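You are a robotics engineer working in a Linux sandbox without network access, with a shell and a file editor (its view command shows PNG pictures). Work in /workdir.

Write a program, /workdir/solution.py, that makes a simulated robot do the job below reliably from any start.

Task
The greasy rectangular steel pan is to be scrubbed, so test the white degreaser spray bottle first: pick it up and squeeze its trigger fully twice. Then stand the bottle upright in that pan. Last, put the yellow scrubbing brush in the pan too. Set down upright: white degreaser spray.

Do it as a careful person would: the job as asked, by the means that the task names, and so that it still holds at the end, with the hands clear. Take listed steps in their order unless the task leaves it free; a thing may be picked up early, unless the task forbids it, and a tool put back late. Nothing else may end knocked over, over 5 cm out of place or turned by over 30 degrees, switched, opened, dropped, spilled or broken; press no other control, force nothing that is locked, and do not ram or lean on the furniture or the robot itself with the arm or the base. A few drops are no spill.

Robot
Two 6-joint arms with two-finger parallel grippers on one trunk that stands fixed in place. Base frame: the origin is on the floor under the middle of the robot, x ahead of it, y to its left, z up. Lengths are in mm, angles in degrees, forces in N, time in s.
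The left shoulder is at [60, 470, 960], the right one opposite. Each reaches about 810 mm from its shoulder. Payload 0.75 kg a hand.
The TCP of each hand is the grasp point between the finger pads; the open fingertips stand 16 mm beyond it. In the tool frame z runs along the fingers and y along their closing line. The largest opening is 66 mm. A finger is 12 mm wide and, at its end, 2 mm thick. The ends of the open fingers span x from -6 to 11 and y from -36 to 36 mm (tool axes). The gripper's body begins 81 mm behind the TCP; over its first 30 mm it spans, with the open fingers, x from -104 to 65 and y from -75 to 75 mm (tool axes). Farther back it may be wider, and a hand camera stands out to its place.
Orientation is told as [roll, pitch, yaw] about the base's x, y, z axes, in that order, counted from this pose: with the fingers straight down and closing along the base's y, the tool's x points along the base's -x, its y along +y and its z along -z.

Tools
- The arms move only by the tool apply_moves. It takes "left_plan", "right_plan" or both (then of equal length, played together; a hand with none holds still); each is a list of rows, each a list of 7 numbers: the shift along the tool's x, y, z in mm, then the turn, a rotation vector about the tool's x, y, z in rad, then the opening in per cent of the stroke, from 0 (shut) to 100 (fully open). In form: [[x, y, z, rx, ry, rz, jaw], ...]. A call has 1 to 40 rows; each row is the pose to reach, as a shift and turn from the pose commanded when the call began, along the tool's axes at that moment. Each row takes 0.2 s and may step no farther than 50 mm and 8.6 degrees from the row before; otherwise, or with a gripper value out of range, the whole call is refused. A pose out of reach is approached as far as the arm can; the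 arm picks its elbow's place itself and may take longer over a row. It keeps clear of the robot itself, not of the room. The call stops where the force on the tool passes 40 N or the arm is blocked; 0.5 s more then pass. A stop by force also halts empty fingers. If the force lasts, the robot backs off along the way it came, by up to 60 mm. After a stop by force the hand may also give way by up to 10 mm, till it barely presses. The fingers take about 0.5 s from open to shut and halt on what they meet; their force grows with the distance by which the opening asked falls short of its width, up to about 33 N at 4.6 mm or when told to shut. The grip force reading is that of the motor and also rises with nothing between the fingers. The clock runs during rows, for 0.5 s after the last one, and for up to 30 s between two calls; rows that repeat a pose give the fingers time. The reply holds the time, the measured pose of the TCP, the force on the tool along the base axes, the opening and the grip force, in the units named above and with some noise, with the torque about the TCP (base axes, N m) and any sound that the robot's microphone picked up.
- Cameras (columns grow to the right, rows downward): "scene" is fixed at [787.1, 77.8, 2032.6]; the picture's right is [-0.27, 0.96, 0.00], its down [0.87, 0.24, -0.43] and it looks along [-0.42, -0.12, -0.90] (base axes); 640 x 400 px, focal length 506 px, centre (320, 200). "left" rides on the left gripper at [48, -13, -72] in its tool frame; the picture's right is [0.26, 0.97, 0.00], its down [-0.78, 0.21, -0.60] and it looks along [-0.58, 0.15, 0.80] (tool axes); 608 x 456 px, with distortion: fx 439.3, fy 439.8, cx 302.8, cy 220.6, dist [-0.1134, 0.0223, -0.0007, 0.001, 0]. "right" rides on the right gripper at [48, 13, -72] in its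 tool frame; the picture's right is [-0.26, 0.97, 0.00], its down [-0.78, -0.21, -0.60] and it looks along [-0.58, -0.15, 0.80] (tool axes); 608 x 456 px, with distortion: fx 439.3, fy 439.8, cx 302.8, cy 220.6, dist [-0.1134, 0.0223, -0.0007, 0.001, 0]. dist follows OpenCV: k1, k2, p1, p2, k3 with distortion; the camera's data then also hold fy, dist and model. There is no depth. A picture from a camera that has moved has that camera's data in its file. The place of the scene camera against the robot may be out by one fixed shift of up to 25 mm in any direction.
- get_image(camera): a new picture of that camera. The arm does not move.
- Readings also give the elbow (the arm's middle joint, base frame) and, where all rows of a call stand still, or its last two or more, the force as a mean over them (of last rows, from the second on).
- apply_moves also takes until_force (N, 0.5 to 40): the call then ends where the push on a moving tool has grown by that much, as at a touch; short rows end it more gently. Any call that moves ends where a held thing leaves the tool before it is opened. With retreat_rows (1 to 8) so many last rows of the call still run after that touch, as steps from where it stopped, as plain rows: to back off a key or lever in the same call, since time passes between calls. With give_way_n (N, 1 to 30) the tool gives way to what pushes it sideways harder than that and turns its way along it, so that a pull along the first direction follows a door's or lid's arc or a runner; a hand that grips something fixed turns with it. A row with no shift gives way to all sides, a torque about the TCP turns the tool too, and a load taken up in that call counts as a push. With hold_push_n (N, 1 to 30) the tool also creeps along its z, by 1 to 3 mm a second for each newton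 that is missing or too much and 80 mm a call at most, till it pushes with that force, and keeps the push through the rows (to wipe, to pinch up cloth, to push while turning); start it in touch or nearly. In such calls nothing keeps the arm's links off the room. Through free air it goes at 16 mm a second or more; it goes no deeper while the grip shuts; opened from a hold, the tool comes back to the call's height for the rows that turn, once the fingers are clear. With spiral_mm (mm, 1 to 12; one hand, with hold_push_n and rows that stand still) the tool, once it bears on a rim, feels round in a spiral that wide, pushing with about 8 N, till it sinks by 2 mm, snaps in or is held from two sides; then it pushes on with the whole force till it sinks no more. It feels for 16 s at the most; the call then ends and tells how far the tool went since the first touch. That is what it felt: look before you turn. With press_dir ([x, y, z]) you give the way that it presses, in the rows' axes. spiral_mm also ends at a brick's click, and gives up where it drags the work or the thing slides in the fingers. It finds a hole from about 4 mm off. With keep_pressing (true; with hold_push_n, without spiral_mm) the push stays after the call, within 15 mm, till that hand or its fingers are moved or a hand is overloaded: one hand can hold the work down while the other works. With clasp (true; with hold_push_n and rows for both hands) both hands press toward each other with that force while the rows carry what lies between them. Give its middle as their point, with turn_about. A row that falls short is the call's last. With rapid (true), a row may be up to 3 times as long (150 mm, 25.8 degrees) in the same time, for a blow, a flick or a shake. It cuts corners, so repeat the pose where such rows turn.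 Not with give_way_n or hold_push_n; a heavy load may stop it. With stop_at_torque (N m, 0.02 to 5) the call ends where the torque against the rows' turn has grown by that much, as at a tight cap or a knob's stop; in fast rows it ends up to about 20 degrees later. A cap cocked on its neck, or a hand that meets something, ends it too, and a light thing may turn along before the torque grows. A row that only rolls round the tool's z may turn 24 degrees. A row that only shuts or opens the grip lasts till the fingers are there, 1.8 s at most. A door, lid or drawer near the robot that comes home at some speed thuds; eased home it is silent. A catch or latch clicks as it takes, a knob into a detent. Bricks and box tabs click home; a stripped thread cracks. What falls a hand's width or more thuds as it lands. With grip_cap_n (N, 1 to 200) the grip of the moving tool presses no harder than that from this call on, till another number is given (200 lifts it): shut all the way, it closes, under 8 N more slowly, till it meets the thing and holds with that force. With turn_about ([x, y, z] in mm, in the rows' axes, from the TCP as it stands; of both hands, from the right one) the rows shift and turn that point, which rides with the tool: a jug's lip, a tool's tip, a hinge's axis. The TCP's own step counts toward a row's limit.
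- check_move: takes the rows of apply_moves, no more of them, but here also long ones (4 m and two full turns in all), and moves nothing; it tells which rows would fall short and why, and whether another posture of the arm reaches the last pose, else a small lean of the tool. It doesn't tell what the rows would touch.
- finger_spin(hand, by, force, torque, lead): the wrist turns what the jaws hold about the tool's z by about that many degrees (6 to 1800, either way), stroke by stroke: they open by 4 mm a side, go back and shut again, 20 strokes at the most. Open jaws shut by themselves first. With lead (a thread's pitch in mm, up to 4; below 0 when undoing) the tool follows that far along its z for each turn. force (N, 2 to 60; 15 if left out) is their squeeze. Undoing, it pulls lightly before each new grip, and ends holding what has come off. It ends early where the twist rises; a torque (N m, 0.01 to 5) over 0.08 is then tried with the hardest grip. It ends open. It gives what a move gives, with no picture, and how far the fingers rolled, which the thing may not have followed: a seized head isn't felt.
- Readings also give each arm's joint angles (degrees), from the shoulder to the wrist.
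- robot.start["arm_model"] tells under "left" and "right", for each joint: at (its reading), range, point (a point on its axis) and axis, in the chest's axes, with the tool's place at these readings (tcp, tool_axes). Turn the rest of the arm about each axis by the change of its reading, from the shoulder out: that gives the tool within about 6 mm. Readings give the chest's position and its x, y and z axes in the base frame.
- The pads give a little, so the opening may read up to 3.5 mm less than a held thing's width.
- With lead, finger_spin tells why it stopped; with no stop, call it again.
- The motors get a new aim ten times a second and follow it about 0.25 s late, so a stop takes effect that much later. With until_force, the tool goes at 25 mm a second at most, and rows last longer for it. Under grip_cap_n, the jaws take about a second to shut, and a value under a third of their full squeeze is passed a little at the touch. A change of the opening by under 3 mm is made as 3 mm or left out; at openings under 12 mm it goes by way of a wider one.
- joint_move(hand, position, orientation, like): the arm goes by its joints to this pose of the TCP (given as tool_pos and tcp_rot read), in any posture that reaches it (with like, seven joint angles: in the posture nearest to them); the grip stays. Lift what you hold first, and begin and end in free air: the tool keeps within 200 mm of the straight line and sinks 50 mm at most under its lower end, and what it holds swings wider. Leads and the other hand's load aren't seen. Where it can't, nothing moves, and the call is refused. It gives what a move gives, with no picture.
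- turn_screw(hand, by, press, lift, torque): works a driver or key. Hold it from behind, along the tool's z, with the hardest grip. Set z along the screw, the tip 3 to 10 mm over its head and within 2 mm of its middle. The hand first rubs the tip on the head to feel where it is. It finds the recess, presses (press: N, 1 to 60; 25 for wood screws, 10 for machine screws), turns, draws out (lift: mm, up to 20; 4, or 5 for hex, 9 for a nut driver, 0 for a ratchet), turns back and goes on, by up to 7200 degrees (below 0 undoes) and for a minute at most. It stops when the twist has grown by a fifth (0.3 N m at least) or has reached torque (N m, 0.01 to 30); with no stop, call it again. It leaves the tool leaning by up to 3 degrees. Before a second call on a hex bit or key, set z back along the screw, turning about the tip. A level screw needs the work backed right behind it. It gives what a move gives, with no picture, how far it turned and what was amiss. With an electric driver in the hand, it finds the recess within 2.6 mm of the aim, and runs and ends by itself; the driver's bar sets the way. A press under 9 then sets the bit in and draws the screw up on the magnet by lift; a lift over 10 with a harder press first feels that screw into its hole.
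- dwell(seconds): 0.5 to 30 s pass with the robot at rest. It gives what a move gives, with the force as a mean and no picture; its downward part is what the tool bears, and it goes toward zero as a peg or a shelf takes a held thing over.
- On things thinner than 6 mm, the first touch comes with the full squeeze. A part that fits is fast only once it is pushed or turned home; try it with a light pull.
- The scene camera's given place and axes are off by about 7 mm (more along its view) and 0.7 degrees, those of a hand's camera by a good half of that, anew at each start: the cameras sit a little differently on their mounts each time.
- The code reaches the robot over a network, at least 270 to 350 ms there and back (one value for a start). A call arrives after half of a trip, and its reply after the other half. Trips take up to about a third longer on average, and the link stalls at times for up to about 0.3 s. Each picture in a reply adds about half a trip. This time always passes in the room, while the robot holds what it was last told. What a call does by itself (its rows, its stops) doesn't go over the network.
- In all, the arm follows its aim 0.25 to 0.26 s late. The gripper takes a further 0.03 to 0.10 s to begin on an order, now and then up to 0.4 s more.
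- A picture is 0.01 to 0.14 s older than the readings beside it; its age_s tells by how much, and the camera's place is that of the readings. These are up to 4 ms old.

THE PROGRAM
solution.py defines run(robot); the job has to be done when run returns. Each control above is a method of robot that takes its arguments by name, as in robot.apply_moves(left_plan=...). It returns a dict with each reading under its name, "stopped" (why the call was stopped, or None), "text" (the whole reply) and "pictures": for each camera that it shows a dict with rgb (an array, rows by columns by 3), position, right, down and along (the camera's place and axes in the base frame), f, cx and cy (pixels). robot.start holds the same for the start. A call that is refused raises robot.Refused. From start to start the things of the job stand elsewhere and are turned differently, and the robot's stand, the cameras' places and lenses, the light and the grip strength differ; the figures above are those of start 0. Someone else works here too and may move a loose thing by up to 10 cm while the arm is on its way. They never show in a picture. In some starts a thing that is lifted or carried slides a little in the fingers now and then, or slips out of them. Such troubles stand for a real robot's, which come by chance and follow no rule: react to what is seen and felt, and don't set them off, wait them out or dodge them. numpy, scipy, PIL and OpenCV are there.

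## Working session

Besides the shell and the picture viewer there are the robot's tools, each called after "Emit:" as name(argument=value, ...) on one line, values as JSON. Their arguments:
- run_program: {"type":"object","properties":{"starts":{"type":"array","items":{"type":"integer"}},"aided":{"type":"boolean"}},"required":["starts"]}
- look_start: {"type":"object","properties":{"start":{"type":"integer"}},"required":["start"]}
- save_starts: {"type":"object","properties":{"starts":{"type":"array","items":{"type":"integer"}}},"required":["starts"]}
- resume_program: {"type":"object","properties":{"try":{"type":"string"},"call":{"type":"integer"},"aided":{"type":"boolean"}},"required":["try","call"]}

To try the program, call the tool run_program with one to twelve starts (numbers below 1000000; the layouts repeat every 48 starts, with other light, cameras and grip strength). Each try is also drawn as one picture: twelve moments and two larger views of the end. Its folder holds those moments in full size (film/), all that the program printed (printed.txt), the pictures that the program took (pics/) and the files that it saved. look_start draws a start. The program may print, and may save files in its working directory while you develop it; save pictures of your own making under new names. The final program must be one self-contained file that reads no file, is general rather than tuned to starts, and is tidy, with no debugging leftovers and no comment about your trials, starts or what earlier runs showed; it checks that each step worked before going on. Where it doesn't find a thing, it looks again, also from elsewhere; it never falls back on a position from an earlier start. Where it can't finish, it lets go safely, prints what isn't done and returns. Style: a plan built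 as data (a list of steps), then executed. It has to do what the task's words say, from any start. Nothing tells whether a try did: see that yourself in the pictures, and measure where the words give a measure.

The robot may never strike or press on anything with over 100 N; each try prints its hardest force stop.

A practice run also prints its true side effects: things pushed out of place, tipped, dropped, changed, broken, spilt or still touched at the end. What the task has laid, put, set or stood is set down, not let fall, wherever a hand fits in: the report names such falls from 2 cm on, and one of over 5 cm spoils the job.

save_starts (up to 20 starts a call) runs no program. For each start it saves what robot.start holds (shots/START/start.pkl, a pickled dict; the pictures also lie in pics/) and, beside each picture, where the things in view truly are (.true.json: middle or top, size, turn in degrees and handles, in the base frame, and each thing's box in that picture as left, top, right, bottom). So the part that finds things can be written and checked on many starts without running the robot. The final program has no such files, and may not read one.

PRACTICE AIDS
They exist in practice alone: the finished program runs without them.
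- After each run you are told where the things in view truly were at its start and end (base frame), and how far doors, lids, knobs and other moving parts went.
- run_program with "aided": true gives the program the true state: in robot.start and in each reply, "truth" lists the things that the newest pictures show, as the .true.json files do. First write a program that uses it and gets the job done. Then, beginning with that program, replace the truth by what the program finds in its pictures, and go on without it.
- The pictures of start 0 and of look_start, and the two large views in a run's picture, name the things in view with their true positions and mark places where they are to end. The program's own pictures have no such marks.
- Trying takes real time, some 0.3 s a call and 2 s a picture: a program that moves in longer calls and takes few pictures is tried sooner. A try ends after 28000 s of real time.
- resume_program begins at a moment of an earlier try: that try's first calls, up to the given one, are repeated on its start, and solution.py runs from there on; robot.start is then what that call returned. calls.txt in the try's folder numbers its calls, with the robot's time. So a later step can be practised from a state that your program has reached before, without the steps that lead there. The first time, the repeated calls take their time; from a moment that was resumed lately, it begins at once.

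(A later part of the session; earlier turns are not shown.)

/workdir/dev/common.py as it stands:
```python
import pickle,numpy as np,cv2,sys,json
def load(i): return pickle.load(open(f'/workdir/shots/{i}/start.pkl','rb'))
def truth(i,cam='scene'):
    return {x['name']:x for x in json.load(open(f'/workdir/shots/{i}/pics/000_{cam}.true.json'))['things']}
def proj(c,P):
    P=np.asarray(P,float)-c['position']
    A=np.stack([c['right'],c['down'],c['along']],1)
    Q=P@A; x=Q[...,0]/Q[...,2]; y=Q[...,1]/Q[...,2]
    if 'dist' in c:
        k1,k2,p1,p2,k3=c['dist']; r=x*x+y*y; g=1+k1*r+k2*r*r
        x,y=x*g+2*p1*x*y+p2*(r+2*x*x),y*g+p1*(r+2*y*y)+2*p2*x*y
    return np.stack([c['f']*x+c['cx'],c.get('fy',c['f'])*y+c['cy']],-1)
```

```bash
cd /workdir/dev; cat src/g_room.py src/h_plans.py; cat t_plan.py ld.py
```

```text
# ---------------------------------------------------------------- what is where

FINDERS = {"pan": find_pan, "bottle": find_bottle, "brush": find_brush}
GOOD_SCORE = 0.5
COUNTER_SOLID = [((150, -1000, COUNTER - 200), (1200, 1000, COUNTER), 0)]


class Room:
    """The things' poses in the scene camera's frame, and how each hand's readings are off against it."""

    def __init__(self, rig):
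        self.rig, self.poses = rig, {}
        self.camera_error = None
        self.biases = {}

    def bias(self, hand):
        return self.biases.get(hand, self.biases.get(OTHER[hand], np.zeros(3)))

    def scene_pose(self, name):
        arm = self.rig.holding(name)
        return shifted(arm.load_pose, -self.bias(arm.hand)) if arm else self.poses.get(name)

    def pose(self, name, hand):
        """A thing's pose by one hand's readings."""
        return shifted(self.scene_pose(name), self.bias(hand))

    def in_pan(self, name):
        if name not in self.poses or "pan" not in self.poses:
            return False
        inside = inverse(self.poses["pan"]) @ self.poses[name]
        return (np.abs(apply(inside, LOOK[name].middle)[:2]) < PAN_BOTTOM - 15).all()

    def solids(self, hand, without=()):
        """The counter, the things and the other arm by one hand's readings, as a list of (solid, pose)."""
        arm, other = self.rig.arms[hand], self.rig.arms[OTHER[hand]]
        solids = [(SOLID[name], self.scene_pose(name)) for name in SOLID
                  if name not in without and name != arm.held and self.scene_pose(name) is not None]
        if "counter" not in without:
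            solids.append((COUNTER_SOLID, np.eye(4)))
        if "arm" not in without:
            solids += [(solid, shifted(pose, -self.bias(other.hand)))
                       for solid, pose in arm_solids(other.hand, other.posture, other.opening)]
        return [(solid, shifted(pose, self.bias(hand))) for solid, pose in solids]

    def unseen(self, hand):
        """Where other things may stand: tall ones beyond the pan and along the wall, low ones at the back."""
        boxes = [((800, -1000, COUNTER), (1200, 1000, 1700), 0), ((560, -1000, COUNTER), (1200, 1000, COUNTER + 50), 0)]
        if "pan" in self.poses:
            outline = apply(self.poses["pan"], rounded_rectangle(PAN_OUTSIDE, 30, 0))
            back, middle = max(outline[:, 0].max(), 550), outline[:, 1].mean()
            boxes.append(((back, middle - 150, COUNTER), (1200, middle + 200, COUNTER + 200), 0))
            boxes.append(((back + 70, middle - 200, COUNTER), (1200, middle + 200, COUNTER + 250), 0))
        return [(boxes, pose_of(self.bias(hand)))]

    def obstacles(self, hand, without=()):
        return Obstacles(self.solids(hand, without))

    def overview(self, picture=None):
        """The scene camera's view, without what the arms hide."""
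        picture = picture or self.rig.picture("scene")
        view = View(picture, shifted(View.camera_of(picture), -(self.camera_error or 0.0) * UP))
        for arm in self.rig.arms.values():
            for solid, pose in arm_solids(arm.hand, arm.posture, arm.opening):
                view.hide([corners_of(*box) for box in solid], shifted(pose, -self.bias(arm.hand)),
                          3 if arm.hand in self.biases else 8)
        return view

    def survey(self, view=None):
        """Looks where the things stand now; one that is neither seen nor hidden is forgotten."""
        view = view or self.overview()
        for name, finder in FINDERS.items():
            if self.rig.holding(name):
                view.hide(LOOK[name].parts, self.scene_pose(name), 4)
        for name, finder in FINDERS.items():
            if self.rig.holding(name):
                continue
            found = finder(view)
            if name == "pan" and self.camera_error is None and found and found.score > 0.7 and found.seen > 0.8:
                self.camera_error = found.pose[2, 3] - COUNTER
                view.camera = shifted(view.camera, -self.camera_error * UP)
                found.pose = shifted(found.pose, -self.camera_error * UP)
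            if name in self.poses:
                still = view.fit(LOOK[name], self.poses[name], np.array([4, 4, 3, 0.3, 0.3, 2]), (3, 3))
                if found is None or found.worth < still.worth + 0.08 or found.score < GOOD_SCORE:
                    if still.seen > 0.4 and still.score < 0.7 * GOOD_SCORE:
                        del self.poses[name]
                    continue
            if found and found.score > GOOD_SCORE and found.seen > 0.4:
                self.poses[name] = self.set_level(view, name, found.pose)
        return view

    def set_level(self, view, name, pose):
        """A fitted pose, slid along the line of sight until it stands on the counter or in the pan."""
        self.poses[name] = pose
        level = COUNTER + (PAN_FLOOR if name != "pan" and self.in_pan(name) else 0)
        middle = apply(pose, LOOK[name].middle)
        middle = view.at_height(view.project(middle), level + LOOK[name].middle[2])
        return standing(middle[0], middle[1], level, yaw_of(pose))

    def sight(self, arm, name, expected, slack, yaws=(0,)):
        """A thing's pose by a hand's camera, or None where it is not about where it is expected."""
        view = arm.look()
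        if arm.held and arm.held != name:
            view.hide(LOOK[arm.held].parts, arm.load_pose, 14)
        found = find_near(view, LOOK[name], expected, yaws, slack, (-4, 0, 4) if slack > 12 else (0,))
        if found is None or found.score < 0.45 or found.seen < 0.15:
            return None
        return found.pose


# ---------------------------------------------------------------- choosing grips and places
# Every choice is the cheapest of a set of candidates; the cost grows as an arm nears its limits
# or a gap gets narrow, and is infinite where it can't be done.

WAIST, HOLD_DIP = 215.0, -8.0
BRUSH_DIPS = (88, 74, 60, 48)
OVER_RIM = PAN_HEIGHT + 32
BOTTLE_GIRTH = ((150, 195, 215, 235, 320, 350), (42, 22, 22, 55, 55, 0))     # heights, and its reach there
SECOND_PICK = 6.0       # the cost of setting a thing down on the way to take it anew


def over(value, limit, scale):
    return (max(0.0, value - limit) / scale) ** 2


def tightness(gap, roomy=28.0, least=6.0):
    return np.inf if gap < least else over(-gap, -roomy, 0.4 * (roomy - least))


def easiest_posture(hand, pose):
    return min(postures(hand, pose, 8), key=lambda p: abs(p[3]) + 0.3 * abs(p[5]), default=None)


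def strain(hand, pose):
    span = stretch(hand, pose)
    posture = easiest_posture(hand, pose) if span < 590 else None
    if posture is None:
        return np.inf
    roll, bend, hand_roll = np.abs(posture[3:])
    return (over(span, 530, 45) + over(-span, -300, 50) + over(roll, 45, 60) + over(hand_roll, 100, 50)
            + over(bend, 85 if posture[4] > 0 else 55, 35) + over(-bend, -16, 9))


def waist_grip(bearing):
    """The tool's pose in the bottle's frame when it holds the waist of the neck."""
    return tool_pose((0, 0, WAIST), bearing, HOLD_DIP) @ pose_of((0, 0, 4))


def waist_approach(grip):
    ahead = unit(grip[:3, 2] * (1, 1, 0))
    return [shifted(grip, -gap * ahead) for gap in (135, 80, 45, 0)]


def handle_grip(end, dip):
    """The tool's pose in the brush's frame when it holds the middle of the handle."""
    return tool_pose((-5, 0, 70), end, dip)


def handle_approach(grip):
    return [grip @ pose_of((35, 0, -105)), grip @ pose_of((8, 0, -55)), grip]


def trigger_pose(side, yaw, across, depth, lower=0.0):
    """The tool's pose in the bottle's frame with one finger before the trigger and one behind the collar.

    `yaw` turns the fingers from square toward the bottle's back, `across` is the offset of their middle
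    toward the trigger, and `depth` is how far their tips are past the bottle's axis."""
    return tool_pose((0, 0, 258), -side * (90 + yaw), 18) @ pose_of((lower - 2.7, side * across, depth - 16.6))


def trigger_approach(side):
    """Trigger and collar together fill the open fingers, so the fingers go in aslant."""
    return [trigger_pose(side, 42, 11.5, depth, lower) for depth, lower in ((-125, 22), (-80, 6), (-48, 0), (-20, 0), (7, 0))]


def trigger_seat(side):
    return trigger_pose(side, 10, 14, 11)


APPROACH = {"bottle": waist_approach, "brush": handle_approach}


class Planner:
    """Choices for one hand, given where things stand now."""

    def __init__(self, room, hand):
        self.room, self.hand = room, hand
        self.floor = COUNTER + room.bias(hand)[2]
        self.pan = room.pose("pan", hand)
        self.unseen = Obstacles(room.unseen(hand))

    @cache
    def around(self, *without):
        return self.room.obstacles(self.hand, ("arm", *without))

    def bearings(self, place, widest):
        radial = 10 * round(heading(place - shoulder(self.hand)) / 10)
        return range(radial - widest, radial + widest + 1, 10)

    def handling(self, tools, *without):
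        """The cost of taking the hand through some poses."""
        cost = max(strain(self.hand, tool) for tool in tools)
        if cost == np.inf:
            return cost
        joints = [easiest_posture(self.hand, tool) for tool in tools]
        gap = min(self.around(*without).arm_gap(self.hand, posture) for posture in joints)
        doubt = min(self.unseen.gap(HAND_CLOUD, tool) for tool in tools)
        return cost + tightness(gap) + min(over(-doubt, -15, 15), 8)

    def hover(self, name, goal):
        """The tool's pose above a goal with the thing over the pan's rim; a brush may lean for more reach."""
        tool = shifted(goal, OVER_RIM * UP)
        outward = unit((goal[:3, 3] - shoulder(self.hand)) * (1, 1, 0))
        for lean in (0, 8, 16, 24) if name == "brush" else (0,):
            leaning = turned(tool, turn_matrix(np.radians(lean) * np.cross(outward, UP)), tool[:3, 3])
            leaning = shifted(leaning, 1.3 * lean * UP)
            if stretch(self.hand, leaning) < 578:
                break
        return leaning

    def taking(self, name, pose, grip):
        stages = APPROACH[name](grip)
        cost = self.handling([pose @ stages[0], pose @ stages[-1]], name)
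        return max(cost, strain(self.hand, self.hover(name, pose @ grip)))

    def putting(self, name, pose, grip, *without):
        cost = self.handling([pose @ grip, self.hover(name, pose @ grip)], name, *without)
        return cost + min(over(-self.unseen.gap(CLOUD[name], shifted(pose, 55 * UP)), -10, 15), 8)

    # -- where to hold the bottle for the other hand

    @cached_property
    def stations(self):
        """(cost, place) of the places for the bottle's foot, low over the counter or else over the rim."""
        found = []
        for x, y in itertools.product((330, 380, 430), range(-200, 251, 50)):
            below = self.around("bottle", "counter").gap(CLOUD["bottle"][:56], standing(x, y, self.floor, 0))
            outside = (np.abs(apply(inverse(self.pan), (x, y, 0))[:2]) > PAN_MOUTH).any()
            if below > 25 and outside:
                found.append((0.0, (x, y, self.floor + 55)))
            found.append((1.0 if below > 10 else 2.0, (x, y, self.floor + OVER_RIM)))
        return found

    @cache
    def holding_at(self, place, bearing):
        return strain(self.hand, standing(*place, 0) @ waist_grip(bearing))

    @cache
    def squeezing_at(self, place, yaw):
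        """(cost, side) for the other hand to work the trigger of a bottle that is held like this."""
        bottle, hand = standing(*place, yaw), OTHER[self.hand]
        side = 1 if apply(inverse(bottle), shoulder(hand))[1] > 0 else -1
        stages = trigger_approach(side)
        return max(strain(hand, bottle @ tool) for tool in (stages[0], stages[-1], trigger_seat(side))), side

    @staticmethod
    @cache
    def crowding(grip_bearing, side):
        """The cost of the two hands' nearness to each other at the bottle."""
        holder = Obstacles([(GRIPPER_SOLID + finger_solid(32), waist_grip(grip_bearing))])
        gap = min(holder.gap(HAND_CLOUD, tool) for tool in (trigger_approach(side)[-1], trigger_seat(side)))
        return tightness(gap, 18, 8)

    @cache
    def station(self, grip_bearing):
        """(cost, the bottle's pose, the side to come from) for squeezing, given the bearing of the grip."""
        best = (np.inf, None, None)
        for cost, place in self.stations:
            for bearing in self.bearings(place, 60):
                holding = cost + self.holding_at(place, bearing)
                if holding < best[0]:
                    yaw = wrap(bearing - grip_bearing)
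                    squeezing, side = self.squeezing_at(place, yaw)
                    total = holding + squeezing + self.crowding(grip_bearing, side)
                    if total < best[0]:
                        best = (total, standing(*place, yaw), side)
        return best

    # -- where to put things

    def counter_places(self):
        return [(x, y, self.floor) for x in (320, 360, 400, 440) for y in range(-280, 121, 40)
                if (np.abs(apply(inverse(self.pan), (x, y, 0))[:2]) > PAN_OUTSIDE).any()]

    @cache
    def brush_places(self, dip):
        """(cost, the brush's pose, the points swept on the way down) in the empty pan, cheapest first."""
        found, grip = [], handle_grip(0, dip)
        cloud = np.concatenate([apply(inverse(grip), CLOUD["brush"]), HAND_CLOUD])
        for yaw in range(0, 360, 15):
            spare = PAN_BOTTOM - np.abs(CLOUD["brush"] @ spin("z", yaw).T).max(0)[:2]
            for margin, x, y in itertools.product((22, 10), (-1, 0, 1), (-1, 0, 1)):
                offset = np.maximum(spare - margin, 0) * (x, y)
                pose = self.pan @ standing(*offset, PAN_FLOOR, yaw)
                ahead = abs(wrap(yaw_of(pose) - heading(pose[:3, 3] - shoulder(self.hand))))
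                if (x or y) and ahead < (125 if dip > 80 else 80) and stretch(self.hand, pose @ grip) < 590:
                    cost = self.putting("brush", pose, grip, "bottle") + tightness(min(spare - abs(offset)), 22, 0)
                    if cost < np.inf:
                        way = (blend(pose @ grip, self.hover("brush", pose @ grip), share) for share in (0, 0.5, 1))
                        found.append((cost, pose, np.concatenate([apply(tool, cloud) for tool in way])))
        return sorted(found, key=lambda place: place[0])

    def brush_place(self, foot, dip):
        """(cost, the brush's pose) of the best place beside a bottle with this foot, for a grip at end 0."""
        best = (np.inf, None)
        for cost, pose, swept in self.brush_places(dip):
            if cost >= best[0]:
                break
            gap = (np.hypot(*(swept - foot)[:, :2].T) - np.interp(swept[:, 2] - foot[2], *BOTTLE_GIRTH)).min()
            best = min(best, (cost + tightness(gap, 32, 8), pose), key=lambda b: b[0])
        return best

    @cache
    def brush_grip(self, dip):
        """(cost, grip) for taking the brush from where it lies."""
        return self.brush_grip_at(self.room.pose("brush", self.hand), dip)

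    def brush_grip_at(self, pose, dip):
        return min(((self.taking("brush", pose, handle_grip(end, dip)), handle_grip(end, dip)) for end in (0, 180)),
                   key=lambda option: option[0])


class Choices:
    """Choices that weigh both hands and the steps still to come."""

    def __init__(self, room):
        self.room = room
        self.planners = {hand: Planner(room, hand) for hand in SIDE}

    def brush_way(self, foot):
        """(cost, hand, dip, whether it has to be handed on) for putting the brush beside the bottle's foot."""
        options = []
        for (hand, planner), dip in itertools.product(self.planners.items(), BRUSH_DIPS):
            putting = planner.brush_place(foot + self.room.bias(hand), dip)[0]
            taking = planner.brush_grip(dip)[0] if "brush" in self.room.poses else 0.0
            options.append((putting + min(taking, SECOND_PICK), hand, dip, taking > SECOND_PICK))
        return min(options)

    @cache
    def bottle_place(self, hand):
        """(cost, place, bearing) for standing the bottle in the pan with room left for the brush."""
        planner, best = self.planners[hand], (np.inf, None, None)
        for margin, x, y in itertools.product((24, 12), (-1, -0.5, 0, 0.5, 1), (-1, 0, 1)):
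            place = apply(planner.pan, (*(PAN_BOTTOM - BOTTLE_RADIUS - margin) * (x, y), PAN_FLOOR))
            cost, bearing = min((planner.putting("bottle", standing(*place, 0), waist_grip(bearing)), bearing)
                                for bearing in planner.bearings(place, 10))
            cost += tightness(margin, 24, 0)
            if cost < best[0] and (abs(x) == 1 or y):
                cost += min(self.brush_way(place - self.room.bias(hand))[0], 30)
                best = min(best, (cost, place, bearing), key=lambda b: b[0])
        return best

    def bottle_grip(self, poses, squeeze):
        """(cost, hand, grip) for taking the bottle, given its pose by each hand's readings."""
        best = (np.inf, None, None)
        for hand, pose in poses.items():
            planner = self.planners[hand]
            for bearing in planner.bearings(pose[:3, 3], 60):
                grip_bearing = int(wrap(10 * round((bearing - yaw_of(pose)) / 10)))
                cost = planner.taking("bottle", pose, waist_grip(grip_bearing))
                if cost < best[0]:
                    cost += min(planner.station(grip_bearing)[0], 2 * SECOND_PICK) if squeeze else 0
                    cost += min(self.bottle_place(hand)[0], 2 * SECOND_PICK + self.least_place_cost())
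                    best = min(best, (cost, hand, waist_grip(grip_bearing)), key=lambda b: b[0])
        return best

    def least_place_cost(self):
        return min(self.bottle_place(hand)[0] for hand in SIDE)


from ld import *
import time,sys
np.set_printoptions(suppress=True,precision=1,linewidth=200)
class FakeRobot:
    def __init__(s,i): s.start=load(i)
def make(i,move=None):
    rig=Rig(FakeRobot(i)); room=Room(rig); T=truth(i)
    for n,k in(('pan','steam pan'),('bottle','white degreaser spray'),('brush','scrubbing brush')): room.poses[n]=true_pose(T[k])
    return room
if __name__=='__main__':
  if 0: print([ (b,round(min(Planner.crowding(b,1),99),1)) for b in range(-180,180,10)])
  for i in eval(sys.argv[1]):
    room=make(i); t0=time.time(); C=Choices(room); P=room.poses['bottle']
    c,h,g=C.bottle_grip({h:P for h in SIDE},True); gb=int(round(heading(g[:3,2])))
    pl=C.planners[h]; sc,sp,side=pl.station(gb); bc,place,bear=C.bottle_place(h)
    w=C.brush_way(place) if place is not None else None
    print(f"{i:2d} {h[0]} tot {c:4.1f} pick {pl.taking('bottle',P,g):.1f} off {wrap(heading((P@g)[:3,2])-heading(P[:3,3]-shoulder(h))):4.0f} | st {sc:4.1f}",None if sp is None else (sp[:3,3].round(),round(yaw_of(sp))),f"| put {bc:4.1f}",None if w is None else (round(float(w[0]),1),w[1][0],w[2],bool(w[3])),f"{time.time()-t0:.1f}s")
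import glob,pickle,os
src=''.join(open(f).read() for f in sorted(glob.glob('/workdir/dev/src/*.py')))
open('/workdir/dev/_all.py','w').write(src)
from _all import *
from common import load,truth
def rec(d,k): return pickle.load(open(glob.glob(f'/workdir/runs/{d}*/rec{k:02d}_*.pkl')[0],'rb'))
def true_pose(t):
    n=t['name']
    if 'degreaser' in n:
        P=standing(*t['centre'][:2],t['centre'][2]-155,t['yaw']+180); return P@pose_of((-6.5,0,0))
    return standing(*t['centre'][:2],t['foot_top_z'][0],t['yaw'])
def draw(view,items,S=1):
    im=np.clip(view.rgb[:,:,::-1],0,255); im=(im*(0.7+0.3*view.open[...,None])).astype(np.uint8)
    im=cv2.resize(im,None,fx=S,fy=S,interpolation=cv2.INTER_CUBIC)
    for parts,pose in items:
        _,px,_=view.outline(parts,pose,250)
        for u,v in px:
            if abs(u)<3000 and abs(v)<3000: cv2.circle(im,(int((u+.5)*S),int((v+.5)*S)),1 if S>1 else 1,(0,0,255),-1)
    return im
```

```bash
cd /workdir/dev; time python t_plan.py "range(48)"; cat exlib.py ex9.py
```

```text
 0 r tot 10.7 pick 0.3 off  -23 | st  1.4 (array([380.,  50., 987.]), 40) | put  8.9 (7.3, 'l', 74, True) 2.2s
 1 r tot  9.8 pick 0.6 off  -33 | st  0.6 (array([330., -50., 910.]), 150) | put  8.6 (7.1, 'l', 74, True) 1.8s
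 2 l tot  9.1 pick 0.1 off   25 | st  0.3 (array([330.,   0., 910.]), -20) | put  8.7 (7.1, 'l', 74, True) 1.9s
 3 r tot 12.0 pick 1.8 off  -65 | st  1.7 (array([330., 100., 987.]), 140) | put  8.6 (7.0, 'l', 74, True) 2.4s
 4 r tot  8.6 pick 1.3 off   63 | st  1.3 (array([330., 100., 987.]), 150) | put  6.0 (5.5, 'r', 60, False) 1.9s
 5 l tot  6.0 pick 0.1 off   -9 | st  0.3 (array([330.,  50., 910.]), -30) | put  5.6 (4.1, 'l', 48, False) 1.6s
 6 r tot  4.2 pick 0.7 off  -24 | st  0.8 (array([330., 200., 910.]), 50) | put  2.7 (2.6, 'r', 74, False) 1.6s
 7 r tot  7.1 pick 1.4 off   54 | st  1.3 (array([330., 100., 987.]), 150) | put  4.5 (2.9, 'l', 48, False) 1.8s
 8 r tot 15.8 pick 0.6 off   31 | st  3.4 (array([430., 100., 987.]), -170) | put 11.7 (10.2, 'l', 74, True) 1.7s
 9 r tot  9.0 pick 1.2 off   43 | st  3.1 (array([ 430., -100.,  910.]), -180) | put  4.6 (2.9, 'l', 48, False) 1.7s
10 r tot  9.9 pick 0.0 off  -11 | st  0.3 (array([330., -50., 910.]), 30) | put  9.6 (8.0, 'l', 74, True) 1.6s
11 r tot 11.4 pick 0.1 off   23 | st  1.5 (array([330., -50., 987.]), 170) | put  9.8 (8.3, 'l', 74, True) 1.8s
12 r tot 11.0 pick 0.3 off   26 | st  2.4 (array([ 330., -150.,  910.]), 170) | put  8.4 (6.6, 'r', 60, False) 2.1s
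13 r tot 13.9 pick 1.4 off  -63 | st  5.5 (array([330.,  50., 987.]), 20) | put  7.1 (5.4, 'r', 60, False) 2.0s
14 r tot  5.9 pick 1.0 off   36 | st  1.4 (array([380.,  50., 987.]), 160) | put  3.5 (1.9, 'r', 74, False) 2.2s
15 r tot 10.3 pick 0.1 off   20 | st  1.6 (array([ 330., -100.,  910.]), 170) | put  8.6 (7.0, 'l', 88, True) 1.6s
16 r tot  7.7 pick 0.2 off   25 | st  3.4 (array([380., 100., 987.]), -170) | put  4.2 (2.5, 'r', 74, False) 2.1s
17 r tot 12.0 pick 1.5 off   65 | st  3.4 (array([380., 100., 987.]), -170) | put  7.2 (5.0, 'r', 74, False) 2.2s
18 r tot 10.1 pick 0.2 off   20 | st  0.6 (array([ 380., -100.,  910.]), 60) | put  9.3 (7.8, 'l', 74, True) 1.9s
19 r tot 12.4 pick 1.4 off  -53 | st  0.8 (array([ 330., -100.,  910.]), 40) | put 10.3 (7.0, 'l', 74, True) 1.7s
20 r tot  8.6 pick 0.0 off  -17 | st  1.5 (array([380.,  50., 987.]), 160) | put  7.1 (5.2, 'r', 60, False) 1.9s
21 r tot 20.1 pick 0.1 off  -18 | st  inf None | put  8.0 (7.9, 'l', 74, True) 1.3s
22 r tot  5.1 pick 1.0 off   33 | st  0.8 (array([330., 200., 910.]), 40) | put  3.3 (1.7, 'r', 88, False) 2.8s
23 r tot 10.9 pick 1.2 off   38 | st  1.2 (array([ 380., -100.,  910.]), 170) | put  8.6 (7.0, 'l', 74, True) 1.9s
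24 r tot  7.7 pick 1.0 off  -56 | st  1.3 (array([430., -50., 910.]), 50) | put  5.4 (3.5, 'l', 48, False) 1.9s
25 l tot  7.3 pick 2.7 off   -7 | st  0.4 (array([ 330., -150.,  910.]), -40) | put  4.2 (2.6, 'r', 60, False) 2.3s
26 r tot  8.9 pick 1.2 off   62 | st  3.4 (array([430.,  50., 987.]), -170) | put  4.4 (2.5, 'r', 74, False) 2.0s
27 r tot 10.5 pick 1.1 off   59 | st  2.6 (array([330., 100., 987.]), 170) | put  6.8 (5.4, 'r', 60, False) 2.2s
28 r tot  9.2 pick 0.0 off  -10 | st  0.2 (array([330.,   0., 910.]), 150) | put  9.0 (7.1, 'l', 74, True) 1.6s
29 r tot  9.6 pick 0.1 off   20 | st  2.3 (array([330.,  50., 987.]), 30) | put  7.1 (4.7, 'r', 60, False) 1.5s
30 r tot  9.1 pick 0.0 off   19 | st  2.4 (array([ 330., -150.,  910.]), 170) | put  6.7 (5.2, 'r', 60, False) 2.2s
31 r tot  7.6 pick 0.7 off   21 | st  0.7 (array([ 380., -100.,  910.]), 50) | put  6.2 (4.5, 'r', 60, False) 2.2s
32 r tot 23.1 pick 0.7 off   24 | st  2.4 (array([380., -50., 910.]), -180) | put 20.0 (15.6, 'l', 88, True) 1.3s
33 r tot  9.3 pick 0.0 off   11 | st  0.3 (array([330., -50., 910.]), 30) | put  9.0 (7.4, 'l', 74, True) 1.8s
34 r tot  9.5 pick 0.4 off   36 | st  0.5 (array([ 330., -100.,  910.]), 60) | put  8.6 (7.1, 'l', 74, True) 2.0s
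35 r tot 18.9 pick 0.0 off   -2 | st  inf None | put  6.9 (4.8, 'r', 60, False) 1.2s
36 r tot 15.9 pick 0.2 off   14 | st  3.2 (array([430.,  50., 987.]), -180) | put 12.5 (11.0, 'l', 60, True) 1.5s
37 r tot 21.8 pick 1.1 off  -52 | st  inf None | put  8.6 (7.1, 'l', 74, True) 2.1s
38 r tot  9.8 pick 0.0 off  -14 | st  0.3 (array([330., -50., 910.]), 150) | put  9.5 (7.8, 'l', 74, True) 1.6s
39 r tot  8.7 pick 1.3 off   61 | st  2.7 (array([430., 100., 987.]), 170) | put  4.6 (3.1, 'r', 48, False) 2.2s
40 r tot  4.4 pick 0.3 off   22 | st  1.4 (array([330.,  50., 987.]), 30) | put  2.8 (2.4, 'r', 74, False) 2.7s
41 l tot  3.7 pick 0.1 off   21 | st  0.5 (array([ 330., -150.,  910.]), -30) | put  3.2 (1.6, 'l', 74, False) 1.8s
42 r tot  6.8 pick 1.8 off   64 | st  2.6 (array([330., 200., 910.]), -170) | put  2.3 (2.3, 'r', 74, False) 2.7s
43 r tot  7.7 pick 0.8 off   41 | st  1.1 (array([ 330., -150.,  910.]), 50) | put  5.8 (4.1, 'r', 60, False) 2.4s
44 r tot 12.0 pick 0.0 off   -2 | st  0.3 (array([330., -50., 910.]), 150) | put 11.7 (10.1, 'l', 74, True) 1.7s
45 r tot 12.8 pick 0.0 off  -13 | st  1.0 (array([ 330., -150.,  910.]), 50) | put 11.8 (10.2, 'l', 74, True) 1.8s
46 r tot  6.5 pick 0.9 off  -28 | st  0.3 (array([ 330., -100.,  910.]), 40) | put  5.3 (5.2, 'r', 60, False) 2.3s
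47 r tot  6.9 pick 0.5 off   17 | st  1.5 (array([380.,  50., 987.]), 160) | put  5.0 (2.9, 'r', 74, False) 2.5s
import pickle,warnings; warnings.simplefilter('ignore')
np.set_printoptions(suppress=True,precision=1,linewidth=200)
class X:
    def __init__(s,robot):
        s.r=robot; s.last=dict(robot.start); s.jaw={"left":100,"right":100}; s.n=0; s.mount={}; s.truth=robot.start.get("truth")
        for h in SIDE:
            if h in robot.start["pictures"]: s.calib(h,robot.start["pictures"][h])
    def calib(s,h,p):
        v=View(p,inverse(s.pose(h))@View.camera_of(p))
        f=v.search(FINGERS,[pose_of(v.camera[:3,2]*d) for d in (-10,-5,0,5,10)],40,2)[0]; P=shifted(f[1],v.camera[:3,:3]@np.append(f[2]/v.f*100,0))
        g=v.fit(FINGERS,P,np.array([8,8,8,.3,.3,.3]),(12,8,8,5,3,3)); s.mount[h]=inverse(g.pose)@v.camera; print("mount",h,g.pose[:3,3],round(g.score,2))
    def upd(s,rep):
        s.last.update(rep)
        if rep.get("truth"): s.truth=rep["truth"]
        if rep.get("stopped"): print("STOPPED",rep["stopped"])
        extra=[l for l in rep["text"].split("\n") if not l.startswith(("left_","right_","chest","time","left joints","right joints","truth","pictures","taken"))]
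        if extra: print("  TEXT",extra)
        return rep
    def T(s,name):
        t=s.truth["things"] if isinstance(s.truth,dict) else s.truth
        return next((x for x in t if x["name"]==name),None)
    def tb(s):
        b=s.T("white degreaser spray"); return None if b is None else (b["centre"],b["tilt"],b["foot_top_z"][0])
    def pose(s,h): return pose_of(s.last[h+"_tool_pos"],Rotation.from_euler("xyz",s.last[h+"_tcp_rot"],degrees=True).as_matrix()@FINGERS_DOWN)
    def q(s,h): return np.delete(s.last[h+"_joint angles"],2)
    def go(s,h,P,step=15,turn=4,hold=1,say=True,**kw):
        D=inverse(s.pose(h))@P; d=D[:3,3]; rv=turn_vector(D[:3,:3])
        n=int(min(38,max(1,np.ceil(np.linalg.norm(d)/step),np.ceil(np.degrees(np.linalg.norm(rv))/turn))))
        rows=[[*map(float,d*k/n),*map(float,rv*k/n),s.jaw[h]] for k in range(1,n+1)]; rows+=[rows[-1]]*hold
        rep=s.upd(s.r.apply_moves(**{h+"_plan":rows},**kw)); E=inverse(P)@s.pose(h)
        if say: print(f"go {h[0]} t={rep['time_s']} err(tool)",E[:3,3],np.degrees(turn_vector(E[:3,:3])),"F",rep[h+"_wrist_force"],"o",rep[h+"_opening"])
        return rep
    def jm(s,h,P,like=None):
        q=nearest_posture(h,P,np.zeros(6) if like is None else like); P=forward(h,q)[0]
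        rep=s.upd(s.r.joint_move(hand=h,position=P[:3,3].tolist(),orientation=Rotation.from_matrix(P[:3,:3]@FINGERS_DOWN).as_euler("xyz",degrees=True).tolist(),like=np.insert(q,2,0).tolist()))
        print(f"jm {h[0]} t={rep['time_s']} q",q.round(),"dq",s.q(h)-q,"err",s.pose(h)[:3,3]-P[:3,3],"F",rep[h+"_wrist_force"]); return rep
    def jaws(s,h,v,n=2,**kw):
        s.jaw[h]=v; r=s.upd(s.r.apply_moves(**{h+"_plan":[[0,0,0,0,0,0,v]]*n},**kw)); print("jaw",h,v,"t",r["time_s"],r[h+"_opening"],r[h+"_grasp_force"],r[h+"_wrist_force"]); return r
    def view(s,cam,tag=""):
        rep=s.upd(s.r.get_image(camera=cam)); s.n+=1; p=rep["pictures"][cam]
        pickle.dump({"pic":p,"cam":cam,"read":{k:v for k,v in s.last.items() if k not in("pictures","arm_model")},"truth":s.truth,"mount":s.mount.get(cam)},open(f"rec{s.n:02d}_{cam}_{tag}.pkl","wb"))
        if cam=="scene": return View(p)
        v=View(p,s.pose(cam)@s.mount[cam]); v.hide(finger_parts(s.last[cam+"_opening"]),s.pose(cam),8); return v
import pickle
np.set_printoptions(suppress=True,precision=1,linewidth=200)
def run(robot):
    rig=Rig(robot); A=rig.arms["left"]; H=rig.arms["right"]; H.jaw=0; n=[0]
    H.held="bottle"; H.sense=np.array([1,-1,-1,0,0,0.]); H.lead=H.lag(H.posture)
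    print(A.calibrate(rig.picture("left")))
    def T(name): return next((x for x in rig.readings["truth"] if x["name"]==name),{})
    def tb(): b=T("white degreaser spray"); return b.get("centre"),b.get("tilt"),b.get("yaw"),"trig",T("degreaser trigger").get("now")
    G=tool_pose((340,30,1205),68,0)
    for k in range(2): H.move(G,12); print("holder err",H.pose[:3,3]-G[:3,3],angle_between(G,H.pose),H.posture)
    P=H.pose@inverse(tool_pose((0,0,215),40.5,0)@pose_of((0,0,4)))
    def look(P,tag,slack=6):
        pic=rig.picture("left"); n[0]+=1; pickle.dump({"pic":pic,"mount":A.mount,"read":{k:v for k,v in rig.readings.items() if k not in("pictures","arm_model")}},open(f"rec{n[0]:02d}_{tag}.pkl","wb"))
        v=View(pic,A.pose@A.mount); v.hide(finger_parts(A.opening),A.pose,8)
        s=find_near(v,BOTTLE if tag!="shut" else Look(BOTTLE.parts[:-2],"white",.7,BOTTLE.middle,BOTTLE.inside),P,[0],slack,(0,) if slack<10 else (-4,0,4)); T=inverse(s.pose)@A.pose; op=A.opening
        if tag in("in","shut","cam"): print("   ",tag,round(s.score,2),"front",apply(T,(2.7,op/2,16.6)),"rear",apply(T,(2.7,-op/2,16.6)),op,tb())
        return s.pose
    errs=[]
    def go(G,pace):
        A.move(G,pace); E=inverse(G)@A.pose; errs.append(E[:3,3])
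    for k,(z,dip,roll,y1,a1,y2) in enumerate(PROBES):
        print("PROBE",z,dip,roll,y1,a1,y2); errs.clear()
        def tp(yaw,across,depth): return P@tool_pose((0,0,z+depth_end*np.sin(np.radians(dip))),-90-yaw,dip,roll)@pose_of((-2.7,across,depth-16.6))
        depth_end=9
        if k==0: A.swing(nearest_posture("left",tp(y1,a1,-140),np.zeros(6))); P=look(P,"a",40)
        go(tp(y1,a1,-85),12); P=look(P,"a"); go(tp(y1,a1,-50),8)
        P=look(P,"b"); go(tp(y1,a1,-20),6)
        P=look(P,"b"); go(tp(y1,a1,9),5)
        P=look(P,"in"); go(tp(y2,14,9),5)
        P=look(P,"cam")
        r=A.set_jaw(0,4); look(P,"shut"); A.set_jaw(66,3); P=look(P,"cam")
        go(tp(y1,a1,9),5); P=look(P,"in"); go(tp(y1,a1,-50),8); print("    click" if "click" in r["text"] else "    -",*errs)
PROBES=[(256,18,0,42,11.5,4),(251,18,0,45,11.5,4),(256,18,-3,42,11.5,12)]
real	1m34.297s
user	1m32.502s
sys	0m1.159s
```

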